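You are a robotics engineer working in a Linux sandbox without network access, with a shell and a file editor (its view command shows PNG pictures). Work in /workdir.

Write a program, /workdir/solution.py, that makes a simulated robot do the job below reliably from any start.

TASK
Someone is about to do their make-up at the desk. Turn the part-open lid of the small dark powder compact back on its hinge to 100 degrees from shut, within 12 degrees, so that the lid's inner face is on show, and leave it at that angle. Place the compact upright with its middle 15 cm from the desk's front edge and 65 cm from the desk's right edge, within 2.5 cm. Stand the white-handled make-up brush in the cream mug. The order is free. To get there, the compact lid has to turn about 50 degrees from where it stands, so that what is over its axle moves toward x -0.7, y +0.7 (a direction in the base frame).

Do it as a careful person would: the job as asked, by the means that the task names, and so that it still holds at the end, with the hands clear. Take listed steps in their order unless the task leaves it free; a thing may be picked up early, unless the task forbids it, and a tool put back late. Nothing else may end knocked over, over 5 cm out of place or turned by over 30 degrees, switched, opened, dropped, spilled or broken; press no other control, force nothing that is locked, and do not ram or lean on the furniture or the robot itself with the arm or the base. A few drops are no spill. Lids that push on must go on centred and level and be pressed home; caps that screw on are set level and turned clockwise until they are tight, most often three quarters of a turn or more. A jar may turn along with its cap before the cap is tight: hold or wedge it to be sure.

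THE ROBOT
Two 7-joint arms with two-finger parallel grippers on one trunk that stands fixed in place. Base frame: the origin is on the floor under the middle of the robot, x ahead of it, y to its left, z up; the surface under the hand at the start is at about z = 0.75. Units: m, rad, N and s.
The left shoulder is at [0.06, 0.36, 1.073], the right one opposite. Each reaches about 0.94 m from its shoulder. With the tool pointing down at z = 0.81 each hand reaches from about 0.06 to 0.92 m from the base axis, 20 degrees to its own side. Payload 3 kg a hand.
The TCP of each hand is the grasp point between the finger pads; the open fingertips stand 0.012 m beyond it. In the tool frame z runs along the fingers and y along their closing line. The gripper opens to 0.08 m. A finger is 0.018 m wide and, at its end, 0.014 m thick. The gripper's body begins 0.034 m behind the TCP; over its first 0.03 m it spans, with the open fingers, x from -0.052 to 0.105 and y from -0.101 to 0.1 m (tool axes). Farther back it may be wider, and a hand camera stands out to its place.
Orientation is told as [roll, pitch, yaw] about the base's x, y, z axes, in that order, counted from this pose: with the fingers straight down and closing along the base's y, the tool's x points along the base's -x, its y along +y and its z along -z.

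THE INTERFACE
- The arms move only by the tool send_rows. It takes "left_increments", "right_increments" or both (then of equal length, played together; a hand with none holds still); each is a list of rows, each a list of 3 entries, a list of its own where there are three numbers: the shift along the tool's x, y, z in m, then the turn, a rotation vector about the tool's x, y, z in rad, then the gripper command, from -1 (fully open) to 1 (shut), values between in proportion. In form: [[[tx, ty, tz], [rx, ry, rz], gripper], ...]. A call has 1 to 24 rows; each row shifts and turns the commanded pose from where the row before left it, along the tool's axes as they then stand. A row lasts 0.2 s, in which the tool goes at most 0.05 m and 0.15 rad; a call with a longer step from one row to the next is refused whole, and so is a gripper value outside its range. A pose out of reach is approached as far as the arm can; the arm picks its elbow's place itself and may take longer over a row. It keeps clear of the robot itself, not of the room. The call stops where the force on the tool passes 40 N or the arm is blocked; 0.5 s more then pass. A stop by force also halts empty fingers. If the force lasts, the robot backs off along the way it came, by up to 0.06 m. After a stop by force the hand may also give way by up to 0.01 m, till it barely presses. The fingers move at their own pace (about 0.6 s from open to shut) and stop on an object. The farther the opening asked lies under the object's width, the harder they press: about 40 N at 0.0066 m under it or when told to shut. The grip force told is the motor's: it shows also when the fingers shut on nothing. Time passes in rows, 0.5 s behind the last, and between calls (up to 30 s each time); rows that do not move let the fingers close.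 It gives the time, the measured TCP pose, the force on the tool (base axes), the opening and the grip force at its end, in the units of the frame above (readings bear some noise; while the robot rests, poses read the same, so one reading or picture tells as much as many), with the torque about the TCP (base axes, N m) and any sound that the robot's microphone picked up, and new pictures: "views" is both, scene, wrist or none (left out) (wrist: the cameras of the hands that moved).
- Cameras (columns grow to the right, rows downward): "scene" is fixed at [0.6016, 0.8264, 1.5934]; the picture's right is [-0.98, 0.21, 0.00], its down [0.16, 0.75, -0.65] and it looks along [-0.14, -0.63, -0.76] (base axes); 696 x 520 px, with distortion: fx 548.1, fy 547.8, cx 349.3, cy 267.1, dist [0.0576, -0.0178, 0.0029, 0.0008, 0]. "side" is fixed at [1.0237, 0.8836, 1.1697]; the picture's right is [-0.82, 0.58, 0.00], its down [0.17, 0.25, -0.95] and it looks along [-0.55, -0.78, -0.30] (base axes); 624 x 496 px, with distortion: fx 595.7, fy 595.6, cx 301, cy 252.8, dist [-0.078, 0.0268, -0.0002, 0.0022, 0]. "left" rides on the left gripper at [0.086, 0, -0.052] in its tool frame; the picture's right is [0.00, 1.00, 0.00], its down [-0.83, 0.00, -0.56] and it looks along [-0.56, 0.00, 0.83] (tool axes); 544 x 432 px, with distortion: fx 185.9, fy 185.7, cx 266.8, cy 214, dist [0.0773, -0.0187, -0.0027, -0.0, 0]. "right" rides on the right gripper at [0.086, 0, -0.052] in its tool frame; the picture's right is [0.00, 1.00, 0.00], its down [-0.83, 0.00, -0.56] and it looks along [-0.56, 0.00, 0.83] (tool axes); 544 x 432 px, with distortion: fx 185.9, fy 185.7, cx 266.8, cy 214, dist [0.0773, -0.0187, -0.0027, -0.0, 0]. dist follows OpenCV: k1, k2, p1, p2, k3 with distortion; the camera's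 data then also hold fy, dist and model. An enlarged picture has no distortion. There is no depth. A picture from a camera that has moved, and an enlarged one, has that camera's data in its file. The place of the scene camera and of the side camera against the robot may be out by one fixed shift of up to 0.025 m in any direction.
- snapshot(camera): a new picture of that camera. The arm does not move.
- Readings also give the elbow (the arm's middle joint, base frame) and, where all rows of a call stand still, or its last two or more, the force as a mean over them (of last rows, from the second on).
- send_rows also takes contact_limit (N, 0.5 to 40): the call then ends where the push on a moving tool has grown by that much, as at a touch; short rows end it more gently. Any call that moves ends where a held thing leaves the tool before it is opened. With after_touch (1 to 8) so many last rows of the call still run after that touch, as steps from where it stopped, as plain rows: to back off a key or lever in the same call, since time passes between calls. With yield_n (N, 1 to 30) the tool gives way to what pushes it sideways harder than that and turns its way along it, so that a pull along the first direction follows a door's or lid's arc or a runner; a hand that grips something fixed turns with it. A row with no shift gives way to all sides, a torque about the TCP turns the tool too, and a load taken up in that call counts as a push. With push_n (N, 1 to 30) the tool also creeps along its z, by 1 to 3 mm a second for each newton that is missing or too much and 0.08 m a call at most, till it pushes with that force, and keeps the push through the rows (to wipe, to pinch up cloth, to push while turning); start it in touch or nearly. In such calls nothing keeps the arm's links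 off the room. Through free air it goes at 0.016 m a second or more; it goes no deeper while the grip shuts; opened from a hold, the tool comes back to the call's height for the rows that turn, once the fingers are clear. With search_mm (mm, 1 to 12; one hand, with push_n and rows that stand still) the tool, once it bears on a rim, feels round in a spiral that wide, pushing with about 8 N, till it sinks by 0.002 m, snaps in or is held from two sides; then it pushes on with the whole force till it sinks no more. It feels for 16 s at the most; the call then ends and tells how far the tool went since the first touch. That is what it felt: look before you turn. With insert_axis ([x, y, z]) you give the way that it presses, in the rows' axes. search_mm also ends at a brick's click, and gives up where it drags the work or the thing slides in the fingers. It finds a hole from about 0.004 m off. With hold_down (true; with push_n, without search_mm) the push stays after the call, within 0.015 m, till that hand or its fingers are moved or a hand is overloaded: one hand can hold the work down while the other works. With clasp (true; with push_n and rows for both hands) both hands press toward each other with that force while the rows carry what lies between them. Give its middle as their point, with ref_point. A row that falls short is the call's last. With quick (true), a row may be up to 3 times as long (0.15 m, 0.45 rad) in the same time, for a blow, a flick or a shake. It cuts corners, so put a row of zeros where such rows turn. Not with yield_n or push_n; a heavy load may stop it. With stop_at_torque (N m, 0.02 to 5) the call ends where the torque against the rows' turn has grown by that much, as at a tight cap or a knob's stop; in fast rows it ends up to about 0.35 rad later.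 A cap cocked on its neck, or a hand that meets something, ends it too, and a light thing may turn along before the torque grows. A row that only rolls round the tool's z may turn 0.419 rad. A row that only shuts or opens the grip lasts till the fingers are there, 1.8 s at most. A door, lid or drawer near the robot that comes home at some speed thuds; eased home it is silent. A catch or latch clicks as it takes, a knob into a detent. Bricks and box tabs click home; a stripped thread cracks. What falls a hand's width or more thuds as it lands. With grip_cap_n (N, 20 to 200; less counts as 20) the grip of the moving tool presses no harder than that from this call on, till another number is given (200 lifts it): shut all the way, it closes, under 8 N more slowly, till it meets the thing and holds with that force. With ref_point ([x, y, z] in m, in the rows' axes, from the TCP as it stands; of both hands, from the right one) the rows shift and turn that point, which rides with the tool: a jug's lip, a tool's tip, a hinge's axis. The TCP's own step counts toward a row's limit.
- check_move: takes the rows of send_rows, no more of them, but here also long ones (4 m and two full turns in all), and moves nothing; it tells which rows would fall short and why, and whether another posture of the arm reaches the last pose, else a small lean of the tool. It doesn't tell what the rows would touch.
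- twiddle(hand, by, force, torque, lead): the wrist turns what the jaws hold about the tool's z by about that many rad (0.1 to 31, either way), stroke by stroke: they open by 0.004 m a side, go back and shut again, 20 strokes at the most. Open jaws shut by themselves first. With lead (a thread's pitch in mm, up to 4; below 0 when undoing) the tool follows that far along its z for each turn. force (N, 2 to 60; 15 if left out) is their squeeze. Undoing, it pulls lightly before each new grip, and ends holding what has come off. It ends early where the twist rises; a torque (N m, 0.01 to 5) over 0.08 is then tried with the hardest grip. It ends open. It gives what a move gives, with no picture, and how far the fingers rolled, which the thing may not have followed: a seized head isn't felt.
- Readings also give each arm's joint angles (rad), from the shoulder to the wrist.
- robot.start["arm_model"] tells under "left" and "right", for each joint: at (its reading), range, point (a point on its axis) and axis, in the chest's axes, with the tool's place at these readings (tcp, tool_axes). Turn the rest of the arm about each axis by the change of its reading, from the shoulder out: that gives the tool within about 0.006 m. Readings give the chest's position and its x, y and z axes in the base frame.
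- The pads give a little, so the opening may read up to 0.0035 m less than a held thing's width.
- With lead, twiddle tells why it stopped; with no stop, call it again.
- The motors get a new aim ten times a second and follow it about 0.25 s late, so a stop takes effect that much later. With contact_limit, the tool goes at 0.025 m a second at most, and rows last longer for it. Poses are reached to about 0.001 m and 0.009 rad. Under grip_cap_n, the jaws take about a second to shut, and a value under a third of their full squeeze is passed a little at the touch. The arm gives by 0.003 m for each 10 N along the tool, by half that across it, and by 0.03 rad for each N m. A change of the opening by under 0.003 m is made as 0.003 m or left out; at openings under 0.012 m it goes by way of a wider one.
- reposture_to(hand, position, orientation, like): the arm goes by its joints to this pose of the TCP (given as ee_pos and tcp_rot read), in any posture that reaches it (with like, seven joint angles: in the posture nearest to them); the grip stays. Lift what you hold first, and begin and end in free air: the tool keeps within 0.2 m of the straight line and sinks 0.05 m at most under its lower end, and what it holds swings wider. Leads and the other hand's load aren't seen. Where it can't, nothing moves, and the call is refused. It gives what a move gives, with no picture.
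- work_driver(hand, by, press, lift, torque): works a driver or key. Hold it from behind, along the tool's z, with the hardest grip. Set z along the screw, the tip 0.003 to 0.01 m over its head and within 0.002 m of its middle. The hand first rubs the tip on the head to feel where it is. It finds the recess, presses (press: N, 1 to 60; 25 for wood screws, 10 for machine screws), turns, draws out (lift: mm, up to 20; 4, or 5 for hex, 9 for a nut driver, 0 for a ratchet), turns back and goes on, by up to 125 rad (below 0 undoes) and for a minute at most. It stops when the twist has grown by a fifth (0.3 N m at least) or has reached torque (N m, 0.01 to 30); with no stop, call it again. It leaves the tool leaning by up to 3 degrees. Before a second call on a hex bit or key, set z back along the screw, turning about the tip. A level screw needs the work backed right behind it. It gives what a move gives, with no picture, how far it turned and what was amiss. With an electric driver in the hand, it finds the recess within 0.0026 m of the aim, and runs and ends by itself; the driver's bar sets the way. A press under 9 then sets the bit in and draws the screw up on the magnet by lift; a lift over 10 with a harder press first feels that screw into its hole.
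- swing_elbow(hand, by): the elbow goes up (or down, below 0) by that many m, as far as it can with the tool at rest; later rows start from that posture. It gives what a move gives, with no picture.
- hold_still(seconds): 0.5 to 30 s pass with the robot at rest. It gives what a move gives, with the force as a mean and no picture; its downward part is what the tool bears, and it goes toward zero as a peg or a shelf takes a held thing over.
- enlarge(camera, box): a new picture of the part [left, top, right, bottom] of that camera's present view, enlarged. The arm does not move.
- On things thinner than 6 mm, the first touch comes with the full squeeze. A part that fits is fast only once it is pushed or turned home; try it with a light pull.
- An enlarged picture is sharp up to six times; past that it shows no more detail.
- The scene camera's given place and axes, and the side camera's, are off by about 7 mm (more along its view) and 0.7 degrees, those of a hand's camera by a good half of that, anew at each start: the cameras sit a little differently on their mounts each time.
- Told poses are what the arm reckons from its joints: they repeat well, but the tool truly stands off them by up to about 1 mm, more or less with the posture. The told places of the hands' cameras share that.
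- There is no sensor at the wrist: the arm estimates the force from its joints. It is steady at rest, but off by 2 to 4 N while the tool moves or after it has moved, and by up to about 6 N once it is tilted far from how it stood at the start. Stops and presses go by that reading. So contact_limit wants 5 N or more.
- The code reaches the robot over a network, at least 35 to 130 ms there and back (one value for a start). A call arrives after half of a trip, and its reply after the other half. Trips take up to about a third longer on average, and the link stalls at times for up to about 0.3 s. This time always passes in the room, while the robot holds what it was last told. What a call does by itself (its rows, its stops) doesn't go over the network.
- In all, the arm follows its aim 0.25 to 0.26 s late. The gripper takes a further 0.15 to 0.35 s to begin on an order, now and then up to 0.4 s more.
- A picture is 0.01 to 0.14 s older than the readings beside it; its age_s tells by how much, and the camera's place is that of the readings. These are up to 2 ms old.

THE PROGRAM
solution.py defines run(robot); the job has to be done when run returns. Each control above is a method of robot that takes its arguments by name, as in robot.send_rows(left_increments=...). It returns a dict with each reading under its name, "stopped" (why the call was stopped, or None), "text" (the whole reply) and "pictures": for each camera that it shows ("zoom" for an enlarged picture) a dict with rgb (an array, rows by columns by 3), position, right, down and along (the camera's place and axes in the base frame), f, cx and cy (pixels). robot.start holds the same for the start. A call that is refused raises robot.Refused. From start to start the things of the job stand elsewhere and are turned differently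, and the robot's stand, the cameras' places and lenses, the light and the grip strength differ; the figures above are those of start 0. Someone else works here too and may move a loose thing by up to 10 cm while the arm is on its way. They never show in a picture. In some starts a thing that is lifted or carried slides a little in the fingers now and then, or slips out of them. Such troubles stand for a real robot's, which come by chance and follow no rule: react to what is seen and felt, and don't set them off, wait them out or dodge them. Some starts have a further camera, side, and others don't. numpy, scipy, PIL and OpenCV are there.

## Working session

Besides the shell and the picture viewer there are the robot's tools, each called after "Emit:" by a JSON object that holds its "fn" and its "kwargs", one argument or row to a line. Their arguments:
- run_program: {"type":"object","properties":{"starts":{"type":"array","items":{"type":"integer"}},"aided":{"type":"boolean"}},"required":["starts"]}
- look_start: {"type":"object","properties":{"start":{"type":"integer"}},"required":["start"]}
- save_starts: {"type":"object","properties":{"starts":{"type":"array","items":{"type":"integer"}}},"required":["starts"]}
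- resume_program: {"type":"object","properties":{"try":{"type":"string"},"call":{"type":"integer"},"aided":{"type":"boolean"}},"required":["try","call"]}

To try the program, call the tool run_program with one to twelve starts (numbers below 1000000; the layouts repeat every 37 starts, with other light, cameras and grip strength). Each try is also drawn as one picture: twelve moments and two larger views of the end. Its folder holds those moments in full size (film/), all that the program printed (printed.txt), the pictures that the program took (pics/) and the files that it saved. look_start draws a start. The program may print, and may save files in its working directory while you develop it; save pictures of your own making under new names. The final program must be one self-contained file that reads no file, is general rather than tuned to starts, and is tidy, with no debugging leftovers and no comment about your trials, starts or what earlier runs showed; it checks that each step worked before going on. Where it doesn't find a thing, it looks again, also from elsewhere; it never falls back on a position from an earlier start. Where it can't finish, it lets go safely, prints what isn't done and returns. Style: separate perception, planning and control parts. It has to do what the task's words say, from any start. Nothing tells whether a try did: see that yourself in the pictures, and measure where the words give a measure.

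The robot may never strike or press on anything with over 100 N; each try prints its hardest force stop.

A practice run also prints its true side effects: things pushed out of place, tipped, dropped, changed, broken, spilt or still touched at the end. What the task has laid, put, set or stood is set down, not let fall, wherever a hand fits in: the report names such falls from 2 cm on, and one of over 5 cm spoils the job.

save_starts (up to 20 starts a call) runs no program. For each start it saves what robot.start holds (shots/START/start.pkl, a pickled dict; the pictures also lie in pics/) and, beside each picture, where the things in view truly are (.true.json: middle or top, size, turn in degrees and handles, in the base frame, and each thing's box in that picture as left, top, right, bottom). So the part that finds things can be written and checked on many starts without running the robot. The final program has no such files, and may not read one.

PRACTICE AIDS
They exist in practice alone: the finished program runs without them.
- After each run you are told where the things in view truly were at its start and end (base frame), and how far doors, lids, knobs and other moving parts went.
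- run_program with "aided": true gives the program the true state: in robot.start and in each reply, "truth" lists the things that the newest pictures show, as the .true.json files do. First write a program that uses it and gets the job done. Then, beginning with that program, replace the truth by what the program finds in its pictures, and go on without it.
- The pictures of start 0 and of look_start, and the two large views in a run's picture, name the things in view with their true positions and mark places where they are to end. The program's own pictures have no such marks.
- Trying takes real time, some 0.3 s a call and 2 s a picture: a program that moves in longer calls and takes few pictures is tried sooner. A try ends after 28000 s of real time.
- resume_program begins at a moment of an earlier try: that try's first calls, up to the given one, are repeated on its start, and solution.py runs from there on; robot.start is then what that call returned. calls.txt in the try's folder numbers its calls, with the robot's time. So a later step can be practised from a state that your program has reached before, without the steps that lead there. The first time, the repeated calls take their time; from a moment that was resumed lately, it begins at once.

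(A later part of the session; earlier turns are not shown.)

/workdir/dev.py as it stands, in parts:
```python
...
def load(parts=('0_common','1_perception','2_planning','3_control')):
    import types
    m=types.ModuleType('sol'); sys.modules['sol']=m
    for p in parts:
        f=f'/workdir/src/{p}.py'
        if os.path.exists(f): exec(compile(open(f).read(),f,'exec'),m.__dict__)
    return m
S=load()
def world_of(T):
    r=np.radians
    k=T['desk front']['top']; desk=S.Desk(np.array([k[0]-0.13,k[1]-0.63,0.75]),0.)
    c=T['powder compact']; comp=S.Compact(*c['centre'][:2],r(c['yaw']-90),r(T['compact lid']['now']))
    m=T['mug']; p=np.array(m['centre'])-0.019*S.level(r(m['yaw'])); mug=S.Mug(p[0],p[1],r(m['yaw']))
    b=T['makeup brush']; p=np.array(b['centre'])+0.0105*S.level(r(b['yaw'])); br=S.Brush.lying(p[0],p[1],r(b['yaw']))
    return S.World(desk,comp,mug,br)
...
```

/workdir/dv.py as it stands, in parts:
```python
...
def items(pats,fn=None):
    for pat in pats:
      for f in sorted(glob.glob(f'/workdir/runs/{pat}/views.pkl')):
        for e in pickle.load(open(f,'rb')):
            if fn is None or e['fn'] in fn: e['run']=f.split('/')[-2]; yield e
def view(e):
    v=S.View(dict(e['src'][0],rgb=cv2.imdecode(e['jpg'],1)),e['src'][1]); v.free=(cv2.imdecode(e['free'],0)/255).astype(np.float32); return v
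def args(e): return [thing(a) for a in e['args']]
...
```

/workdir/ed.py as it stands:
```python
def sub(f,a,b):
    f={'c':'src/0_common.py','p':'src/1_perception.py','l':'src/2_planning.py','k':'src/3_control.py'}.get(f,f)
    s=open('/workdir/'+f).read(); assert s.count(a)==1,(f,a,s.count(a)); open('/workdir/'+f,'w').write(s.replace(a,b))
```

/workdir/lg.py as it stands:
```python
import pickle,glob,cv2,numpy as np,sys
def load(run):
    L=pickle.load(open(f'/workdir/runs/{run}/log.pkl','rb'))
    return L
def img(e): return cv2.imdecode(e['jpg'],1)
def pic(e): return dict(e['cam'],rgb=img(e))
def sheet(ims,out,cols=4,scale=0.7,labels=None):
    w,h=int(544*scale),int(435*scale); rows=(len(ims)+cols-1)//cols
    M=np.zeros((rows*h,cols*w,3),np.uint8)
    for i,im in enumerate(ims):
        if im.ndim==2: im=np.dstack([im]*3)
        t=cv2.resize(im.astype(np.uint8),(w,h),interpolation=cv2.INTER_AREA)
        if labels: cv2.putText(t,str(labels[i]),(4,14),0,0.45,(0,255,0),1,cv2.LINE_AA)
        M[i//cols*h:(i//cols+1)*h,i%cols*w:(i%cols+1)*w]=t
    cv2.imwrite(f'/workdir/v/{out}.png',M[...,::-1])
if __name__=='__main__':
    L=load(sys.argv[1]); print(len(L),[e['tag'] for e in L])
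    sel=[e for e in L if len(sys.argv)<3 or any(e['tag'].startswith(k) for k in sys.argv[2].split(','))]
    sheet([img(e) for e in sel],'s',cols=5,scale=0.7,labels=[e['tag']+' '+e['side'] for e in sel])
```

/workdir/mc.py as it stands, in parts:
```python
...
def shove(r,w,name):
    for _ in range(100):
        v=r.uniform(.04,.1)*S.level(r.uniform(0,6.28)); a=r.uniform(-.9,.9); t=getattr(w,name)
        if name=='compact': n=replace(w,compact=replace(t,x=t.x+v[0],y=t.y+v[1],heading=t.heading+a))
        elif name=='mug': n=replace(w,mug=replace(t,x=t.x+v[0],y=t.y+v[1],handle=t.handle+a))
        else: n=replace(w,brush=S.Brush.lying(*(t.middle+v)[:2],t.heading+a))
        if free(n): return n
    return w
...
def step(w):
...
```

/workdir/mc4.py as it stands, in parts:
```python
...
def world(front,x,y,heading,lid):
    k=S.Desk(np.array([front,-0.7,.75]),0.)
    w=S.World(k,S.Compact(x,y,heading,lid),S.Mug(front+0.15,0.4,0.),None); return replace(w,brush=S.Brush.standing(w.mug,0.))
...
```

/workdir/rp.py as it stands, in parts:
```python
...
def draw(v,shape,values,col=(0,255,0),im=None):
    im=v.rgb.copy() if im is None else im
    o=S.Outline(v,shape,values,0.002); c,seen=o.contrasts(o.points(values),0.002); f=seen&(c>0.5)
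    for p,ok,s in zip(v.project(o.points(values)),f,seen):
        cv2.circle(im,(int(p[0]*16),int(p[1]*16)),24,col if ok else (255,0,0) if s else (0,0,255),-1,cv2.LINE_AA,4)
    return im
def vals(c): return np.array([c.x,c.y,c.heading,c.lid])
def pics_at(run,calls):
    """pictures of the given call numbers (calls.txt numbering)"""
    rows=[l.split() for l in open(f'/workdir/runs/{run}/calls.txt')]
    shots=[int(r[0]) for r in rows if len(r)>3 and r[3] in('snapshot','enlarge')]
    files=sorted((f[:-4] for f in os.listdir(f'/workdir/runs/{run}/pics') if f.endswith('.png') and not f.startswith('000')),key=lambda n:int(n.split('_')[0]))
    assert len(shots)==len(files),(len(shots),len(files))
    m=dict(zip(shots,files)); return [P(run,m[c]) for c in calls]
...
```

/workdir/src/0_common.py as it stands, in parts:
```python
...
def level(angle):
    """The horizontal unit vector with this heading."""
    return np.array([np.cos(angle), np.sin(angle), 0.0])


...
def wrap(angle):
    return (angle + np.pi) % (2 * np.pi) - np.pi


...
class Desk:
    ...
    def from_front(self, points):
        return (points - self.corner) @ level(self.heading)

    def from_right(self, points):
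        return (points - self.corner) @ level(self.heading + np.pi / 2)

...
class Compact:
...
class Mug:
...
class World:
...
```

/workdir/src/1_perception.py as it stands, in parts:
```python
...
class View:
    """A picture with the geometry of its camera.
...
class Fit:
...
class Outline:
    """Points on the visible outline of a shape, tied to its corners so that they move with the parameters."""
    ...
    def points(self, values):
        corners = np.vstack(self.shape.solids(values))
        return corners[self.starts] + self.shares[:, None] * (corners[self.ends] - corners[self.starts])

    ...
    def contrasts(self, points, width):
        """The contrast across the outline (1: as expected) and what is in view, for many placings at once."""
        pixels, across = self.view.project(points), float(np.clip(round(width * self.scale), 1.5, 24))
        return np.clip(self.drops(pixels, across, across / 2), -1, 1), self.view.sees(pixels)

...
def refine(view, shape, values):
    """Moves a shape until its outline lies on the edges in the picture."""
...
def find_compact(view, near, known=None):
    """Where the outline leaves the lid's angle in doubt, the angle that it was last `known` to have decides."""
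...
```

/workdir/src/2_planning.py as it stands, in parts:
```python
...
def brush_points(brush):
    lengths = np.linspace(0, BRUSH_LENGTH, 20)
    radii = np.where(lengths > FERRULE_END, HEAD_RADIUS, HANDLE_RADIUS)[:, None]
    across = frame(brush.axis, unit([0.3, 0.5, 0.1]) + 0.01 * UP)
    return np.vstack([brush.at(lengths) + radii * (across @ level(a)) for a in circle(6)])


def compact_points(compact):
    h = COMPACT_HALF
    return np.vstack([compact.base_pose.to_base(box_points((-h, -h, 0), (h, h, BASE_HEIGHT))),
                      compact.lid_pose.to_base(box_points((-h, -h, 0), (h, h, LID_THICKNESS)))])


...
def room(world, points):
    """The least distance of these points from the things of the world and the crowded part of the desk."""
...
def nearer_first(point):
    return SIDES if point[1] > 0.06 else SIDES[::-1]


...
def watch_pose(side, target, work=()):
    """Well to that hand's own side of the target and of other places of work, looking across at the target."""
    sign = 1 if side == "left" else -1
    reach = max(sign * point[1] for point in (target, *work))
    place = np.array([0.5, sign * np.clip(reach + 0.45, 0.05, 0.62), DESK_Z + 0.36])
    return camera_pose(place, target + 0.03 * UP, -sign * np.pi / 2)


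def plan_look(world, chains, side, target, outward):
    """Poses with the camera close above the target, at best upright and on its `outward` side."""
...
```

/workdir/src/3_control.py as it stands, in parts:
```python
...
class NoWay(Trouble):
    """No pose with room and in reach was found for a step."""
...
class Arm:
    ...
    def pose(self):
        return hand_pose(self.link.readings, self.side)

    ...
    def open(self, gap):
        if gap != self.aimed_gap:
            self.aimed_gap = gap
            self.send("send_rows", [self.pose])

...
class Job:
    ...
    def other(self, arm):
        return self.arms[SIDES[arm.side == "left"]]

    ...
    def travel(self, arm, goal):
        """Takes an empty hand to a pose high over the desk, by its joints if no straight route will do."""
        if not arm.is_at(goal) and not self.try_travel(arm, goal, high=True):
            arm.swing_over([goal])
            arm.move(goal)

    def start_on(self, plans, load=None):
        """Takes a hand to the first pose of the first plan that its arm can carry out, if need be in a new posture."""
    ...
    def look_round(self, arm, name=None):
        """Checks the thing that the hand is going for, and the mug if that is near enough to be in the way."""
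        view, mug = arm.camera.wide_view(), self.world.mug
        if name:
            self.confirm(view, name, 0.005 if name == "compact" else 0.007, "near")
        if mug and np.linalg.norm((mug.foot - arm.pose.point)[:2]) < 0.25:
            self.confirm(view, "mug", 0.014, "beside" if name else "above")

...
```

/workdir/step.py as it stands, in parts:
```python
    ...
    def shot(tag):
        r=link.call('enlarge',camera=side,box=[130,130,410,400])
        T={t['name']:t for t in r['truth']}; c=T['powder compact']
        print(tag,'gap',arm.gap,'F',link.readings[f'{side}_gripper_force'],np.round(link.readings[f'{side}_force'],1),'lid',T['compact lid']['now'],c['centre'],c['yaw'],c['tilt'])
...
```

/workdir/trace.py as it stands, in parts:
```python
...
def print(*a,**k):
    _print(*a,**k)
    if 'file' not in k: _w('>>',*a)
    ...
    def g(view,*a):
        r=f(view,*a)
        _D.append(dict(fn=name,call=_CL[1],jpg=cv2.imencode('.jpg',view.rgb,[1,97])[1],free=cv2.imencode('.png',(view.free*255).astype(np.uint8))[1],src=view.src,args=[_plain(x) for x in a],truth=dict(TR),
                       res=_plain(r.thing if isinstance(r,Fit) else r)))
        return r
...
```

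View /workdir/runs/029_start5/film.png

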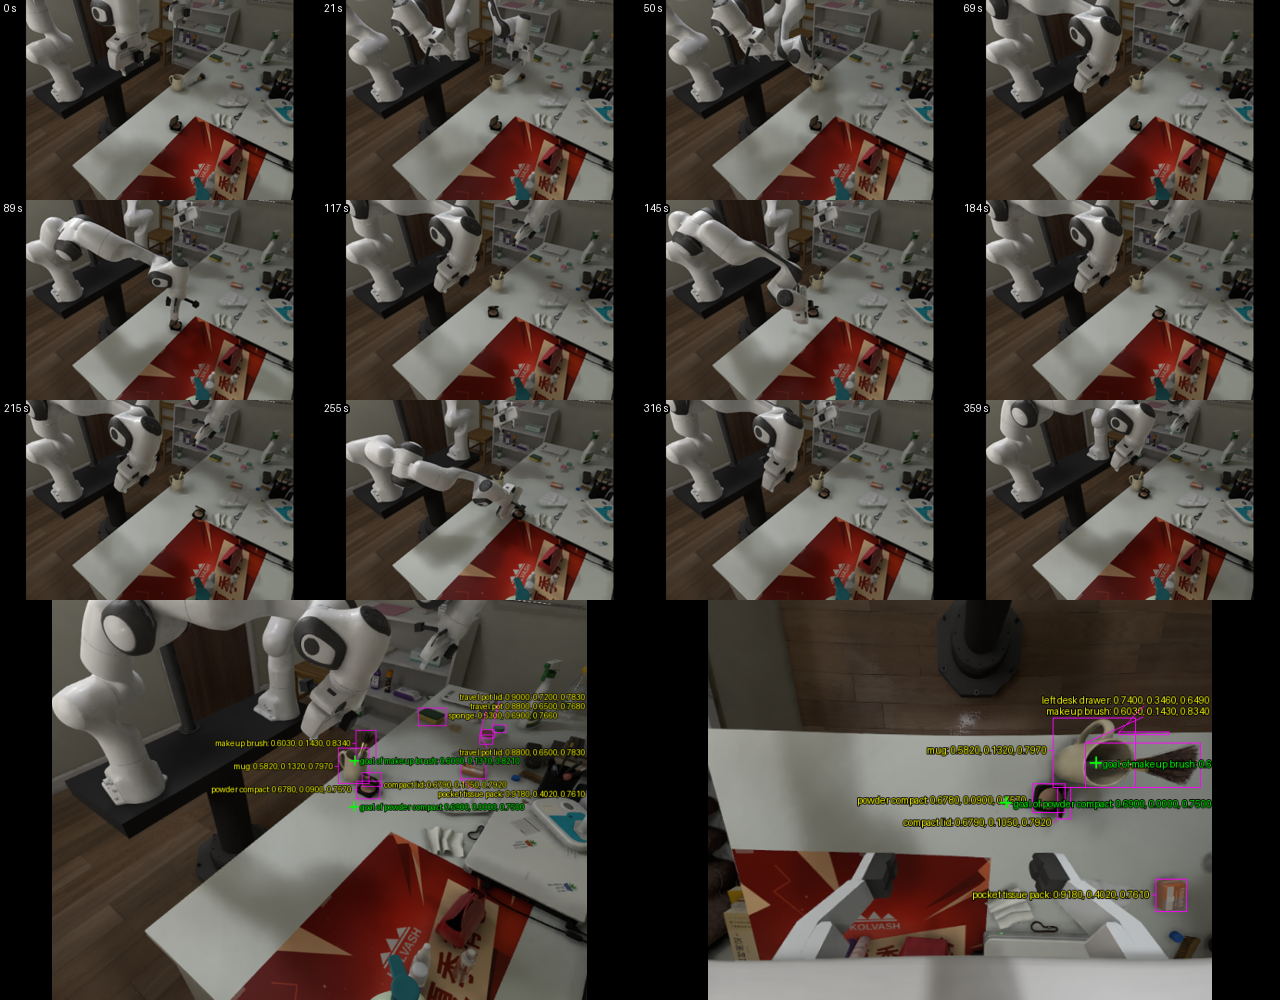

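```bash
cd /workdir && cat dv.py | head -40; python3 - <<'EOF'
from rp import *
from lg import sheet
ps=pics_at('029_start5',[257,281])
k=S.Mug(.601,.131)
ims=[]
for p in ps:
    for bl in ((),[S.MUG_BODY+k.foot]):
        v=S.View(p,blockers=bl)
        keep=S.Fit.accepted
        S.Fit.accepted=lambda self,m,v=.6:self
        f=S.find_compact(v,np.array([.68,.09,.78]),S.Compact(.69,0,np.radians(-92),np.radians(53)))
        S.Fit.accepted=keep
        print(f.thing,f.match,f.in_view); ims.append(draw(v,S.COMPACT_SHAPE,vals(f.thing)))
sheet(ims,'s',cols=4,scale=.7)
EOF
```

```text
from rp import *
import collections
def thing(a):
    return getattr(S,a[0])(**a[1]) if isinstance(a,tuple) and len(a)==2 and isinstance(a[0],str) else a
def items(pats,fn=None):
    for pat in pats:
      for f in sorted(glob.glob(f'/workdir/runs/{pat}/views.pkl')):
        for e in pickle.load(open(f,'rb')):
            if fn is None or e['fn'] in fn: e['run']=f.split('/')[-2]; yield e
def view(e):
    v=S.View(dict(e['src'][0],rgb=cv2.imdecode(e['jpg'],1)),e['src'][1]); v.free=(cv2.imdecode(e['free'],0)/255).astype(np.float32); return v
def args(e): return [thing(a) for a in e['args']]
def tw(e):
    T=dict(e['truth']); T['desk front']={'top':[0,0,0]}; w=world_of(T); b=T['makeup brush']
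    if b['centre'][2]>0.8: w=S.replace(w,brush=S.Brush.standing(w.mug,np.radians(b['yaw'])))
    return w
Compact(x=np.float64(0.6877107468701664), y=np.float64(0.09396176381740057), heading=np.float64(1.518128354633251), lid=np.float64(0.7884988102040417)) 0.740631824069553 1.0
Compact(x=np.float64(0.6877107468701664), y=np.float64(0.09396176381740057), heading=np.float64(1.518128354633251), lid=np.float64(0.7884988102040417)) 0.740631824069553 1.0
Compact(x=np.float64(0.6871503369674878), y=np.float64(0.09268199537897615), heading=np.float64(1.6151305305460486), lid=np.float64(0.7907327700526481)) 0.7549438213116556 1.0
Compact(x=np.float64(0.6871503369674878), y=np.float64(0.09268199537897615), heading=np.float64(1.6151305305460486), lid=np.float64(0.7907327700526481)) 0.7549438213116556 1.0
```

View /workdir/v/s.png

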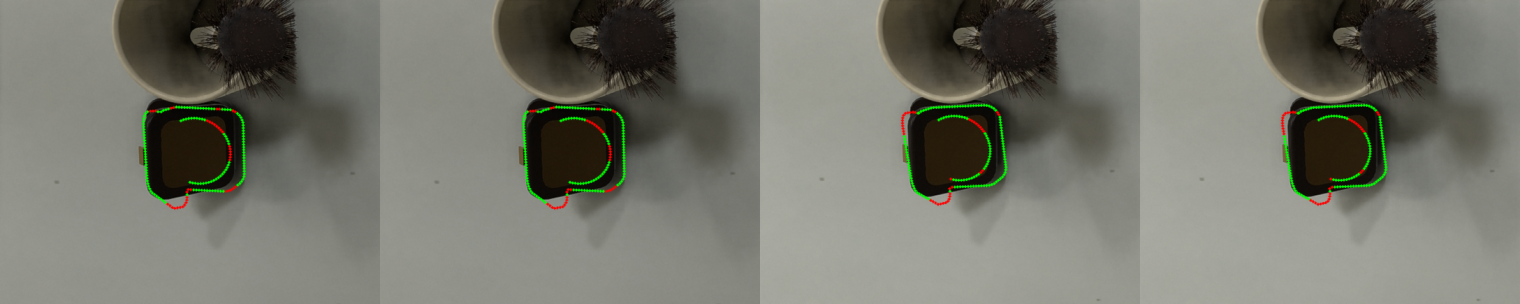

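```bash
cd /workdir && cat > e7.py <<'EOF'
from dv import *
import sys
half=int(sys.argv[1])
out=[]
pats=['01[3-9]_*','02[0-9]_*']
for i,e in enumerate(items(pats,['find_compact'])):
    if i%2!=half or 'powder compact' not in e['truth'] or 'compact lid' not in e['truth']: continue
    c=e['truth']['powder compact']
    if c.get('tilt',0)>3 or c['centre'][2]>0.76: continue
    true=S.Compact(*c['centre'][:2],np.radians(c['yaw']-90),np.radians(e['truth']['compact lid']['now']))
    a=args(e); near=a[0]; known=a[1] if len(a)>1 else None
    if np.linalg.norm((near-true.foot)[:2])>0.05: continue
    v=view(e); fits=[]
    keep=S.refine
    def rf(view,shape,values):
        f=keep(view,shape,values); o=S.Outline(view,shape,vals(f.thing)); cs,seen=o.contrasts(o.points(vals(f.thing)),0.002)
        fits.append((vals(f.thing),cs,seen,o.numbers)); return f
    S.refine=rf
    r=S.find_compact(v,near,known); n=len(fits)
    S.refine(v,S.COMPACT_SHAPE,vals(true)); S.refine=keep
    out.append(dict(run=e['run'],call=e['call'],true=vals(true),res=r and vals(r),fits=fits[:n],tfit=fits[-1],exp=known.lid if known else S.LID_START,dist=np.linalg.norm(v.pose.point-true.foot)))
pickle.dump(out,open(f'v/e7_{half}.pkl','wb'))
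print(len(out))
EOF
time (python3 e7.py 0 & python3 e7.py 1; wait)
cat > e8.py <<'EOF'
from dev import *
D=sum((pickle.load(open(f'v/e7_{h}.pkl','rb')) for h in (0,1)),[])
def wrong(v,t): return np.hypot(*(v-t)[:2])>.012 or abs(S.wrap(v[2]-t[2]))>.3 or abs(v[3]-t[3])>.3
for off in (.4,.55,.65,.75,.85):
    bad=[];rej=0
    for e in D:
        f=max(e['fits'],key=lambda f:((f[1]-off)*f[2]).sum()-15*abs(f[0][3]-e['exp']))
        m=f[1][f[2]].sum()/max(1,f[2].sum())
        if m<.72 or f[2].mean()<.6: rej+=1
        elif wrong(f[0],e['true']):
            t=e['tfit']; bad.append(f"{e['run']}:{e['call']} d{e['dist']:.2f} m{m:.2f} true m{t[1][t[2]].mean():.2f} among {any(not wrong(g[0],e['true']) for g in e['fits'])} dh{np.degrees(S.wrap(f[0][2]-e['true'][2])):.0f}")
    print(off,len(D),'rejected',rej,'wrong',len(bad)); print('   '+'\n   '.join(bad))
ms=[e['tfit'][1][e['tfit'][2]].mean() for e in D if e['tfit'][2].mean()>.6]
print(np.percentile(ms,[0,1,2,5,10,50]))
EOF
python3 e8.py
```

```text
152
145
0.4 297 rejected 6 wrong 0
   
0.55 297 rejected 6 wrong 0
   
0.65 297 rejected 6 wrong 0
   
0.75 297 rejected 6 wrong 0
   
0.85 297 rejected 6 wrong 0
   
[0.72118234 0.79985659 0.82249249 0.88298028 0.90328649 0.96844713]
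real	2m5.821s
user	3m48.713s
sys	0m1.038s
```

```bash
cd /workdir && python3 - <<'EOF'
from rp import *
from lg import sheet
ps=pics_at('029_start5',[257,281])
true=S.Compact(.678,.09,np.radians(-94),np.radians(52.7)); ims=[]
for p in ps:
    v=S.View(p); keep=S.refine; fits=[]
    def rf(*a):
        f=keep(*a); fits.append(f); return f
    S.refine=rf
    S.find_compact(v,np.array([.68,.09,.78]),S.Compact(.69,0,np.radians(-92),np.radians(53))); S.refine=keep
    t=S.refine(v,S.COMPACT_SHAPE,vals(true))
    for f in sorted(fits,key=lambda f:-f.merit)[:7]+[t]: print(np.round(vals(f.thing)[:2],4),np.degrees(vals(f.thing)[2:]).round(),round(f.match,2),round(f.merit,1))
    print()
    ims+= [np.clip(255*(v.rgb/255.)**.55,0,255).astype(np.uint8),draw(v,S.COMPACT_SHAPE,vals(t.thing))]
sheet(ims,'s',cols=4,scale=.7)
EOF
```

```text
[0.6873 0.0938] [87. 40.] 0.75 61.8
[0.6877 0.094 ] [87. 45.] 0.74 61.3
[0.6877 0.094 ] [87. 45.] 0.74 60.7
[0.6835 0.0932] [271.  32.] 0.82 53.5
[0.6849 0.0937] [87. 37.] 0.71 52.7
[0.6869 0.0895] [5. 6.] 0.82 51.3
[0.6874 0.091 ] [102.  40.] 0.7 50.8
[0.6796 0.0868] [-94.  55.] 0.77 45.3

[0.6872 0.0927] [93. 45.] 0.75 64.2
[0.6869 0.0933] [ 3. 11.] 0.9 63.0
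[0.6871 0.0926] [93. 46.] 0.75 62.7
[0.6871 0.0925] [93. 46.] 0.74 62.0
[0.6852 0.0942] [87. 37.] 0.73 55.7
[0.6832 0.0928] [80. 30.] 0.73 54.1
[0.6868 0.0927] [94.  7.] 0.84 54.1
[0.6794 0.0872] [-94.  55.] 0.72 40.1
```

View /workdir/v/s.png

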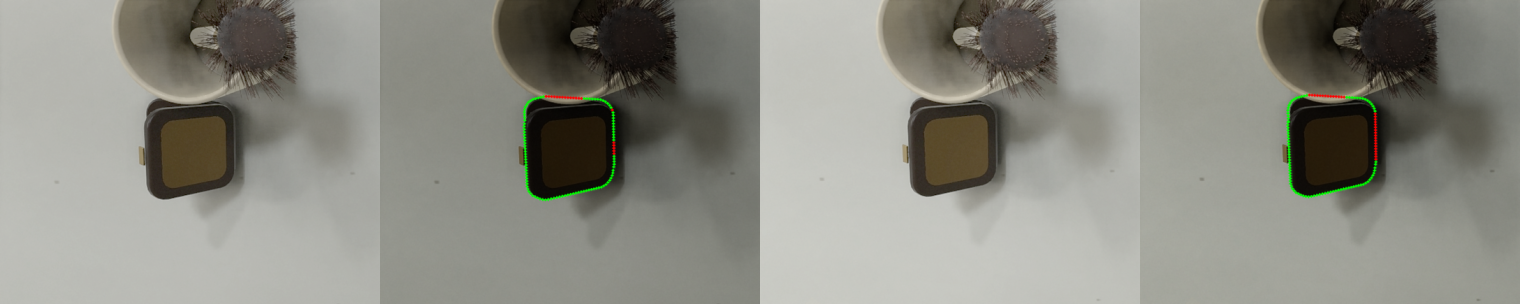

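```bash
cd /workdir && python3 - <<'EOF'
from ed import sub
sub('k','''    def reach_for(self, name, planner, destination):
        """Brings the open fingers round a thing, looking at it on the way; gives the arm and its plan."""
        plan = next(iter(planner(self.world, self.chains)), None)
        if plan is None:
            raise NoWay(f"there is no grasp on the {name}")
        arm, target = self.arms[plan.side], getattr(self.world, name).middle
        self.travel(self.other(arm), watch_pose(self.other(arm).side, destination, [target]))
        self.start_on(plan_look(self.world, self.chains, arm.side, target, plan.poses[1].axes[:, 0]))
        measure = self.measure_compact if name == "compact" else self.measure_brush
        measure(arm)
        self.look_round(arm)
''','''    def look_closely(self, arm, name, outward, destination):
        """Measures a thing from close above, with the other hand out of the way and facing the destination."""
        target, watcher = getattr(self.world, name).middle, self.other(arm)
        self.travel(watcher, watch_pose(watcher.side, destination, [target]))
        self.start_on(plan_look(self.world, self.chains, arm.side, target, outward))
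        measure = self.measure_compact if name == "compact" else self.measure_brush
        measure(arm)

    def first_plan(self, name, planner, destination):
        """Before it gives up on a compact that was seen only from afar, it takes a close look."""
        plan, compact = next(iter(planner(self.world, self.chains)), None), self.world.compact
        if plan is None and name == "compact" and compact is not self.close_look:
            self.look_closely(self.arms[nearer_first(compact.foot)[0]], name, level(np.pi), destination)
            plan = next(iter(planner(self.world, self.chains)), None)
        if plan is None:
            raise NoWay(f"there is no grasp on the {name}")
        return plan

    def reach_for(self, name, planner, destination):
        """Brings the open fingers round a thing, looking at it on the way; gives the arm and its plan."""
        plan = self.first_plan(name, planner, destination)
        arm = self.arms[plan.side]
        self.look_closely(arm, name, plan.poses[1].axes[:, 0], destination)
        self.look_round(arm)
''')
EOF
cat > mc6.py <<'EOF'
# hard cases only: shoves that end close to another thing, on the real layouts
from mc import *
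import sys
def gapof(w):
    return min(S.room(S.World(mug=w.mug),S.brush_points(w.brush)) if not w.brush.stands else 1,S.room(S.World(mug=w.mug),S.compact_points(w.compact)),
               S.room(S.World(compact=w.compact),S.brush_points(w.brush)))
W=[world_of(shot(s)[1]) for s in range(37)]
C=collections.Counter(); drawn=0
for seed in range(int(sys.argv[1]),int(sys.argv[2])):
    r=np.random.default_rng(seed)
    while True:
        drawn+=1; s=r.integers(37); who=str(r.choice(['compact','mug','brush'])); w=shove(r,W[s],who)
        if gapof(w)<0.045: break
    log=[]; w0=w
    for _ in range(8):
        n,w=step(w)
        if n is None: break
        log.append(n)
    done=bool(w.brush.stands and abs(w.compact.lid-S.LID_GOAL)<.01 and np.linalg.norm(w.compact.foot-w.desk.goal)<.011)
    C[done,' '.join(log)]+=1
    if not done:
        k=w.desk; f=lambda p:(round(float(k.from_front(p)),2),round(float(k.from_right(p)),2))
        print(seed,s,who,log,'gap',round(gapof(w0),3),'front %.2f'%k.corner[0],'compact',f(w.compact.foot),round(np.degrees(S.wrap(w.compact.heading))),'mug',f(w.mug.foot),round(np.degrees(S.wrap(w.mug.handle))),'brush',f(w.brush.middle),round(np.degrees(w.brush.heading)),flush=True)
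print('drawn',drawn)
for k,v in C.most_common(): print(v,k)
EOF
time (python3 mc6.py 0 100 > m50.txt & python3 mc6.py 100 200 > m100.txt; wait); cat m50.txt m100.txt
```

```text
82 6 brush ['lid', 'carry'] gap 0.039 front 0.54 compact (0.15, 0.65) -125 mug (0.2, 0.94) 90 brush (0.12, 0.92) 117
drawn 805
55 (True, 'stand lid carry')
29 (True, 'shift stand lid carry')
10 (True, 'stand lid draw')
2 (True, 'stand draw lid')
1 (True, 'lid shift stand carry')
1 (False, 'lid carry')
1 (True, 'stand lid')
1 (True, 'shift stand lid draw')
drawn 712
55 (True, 'stand lid carry')
29 (True, 'shift stand lid carry')
11 (True, 'stand lid draw')
2 (True, 'lid shift stand carry')
2 (True, 'stand draw lid')
1 (True, 'shift stand draw lid')
real	2m10.636s
user	4m13.507s
sys	0m5.363s
```

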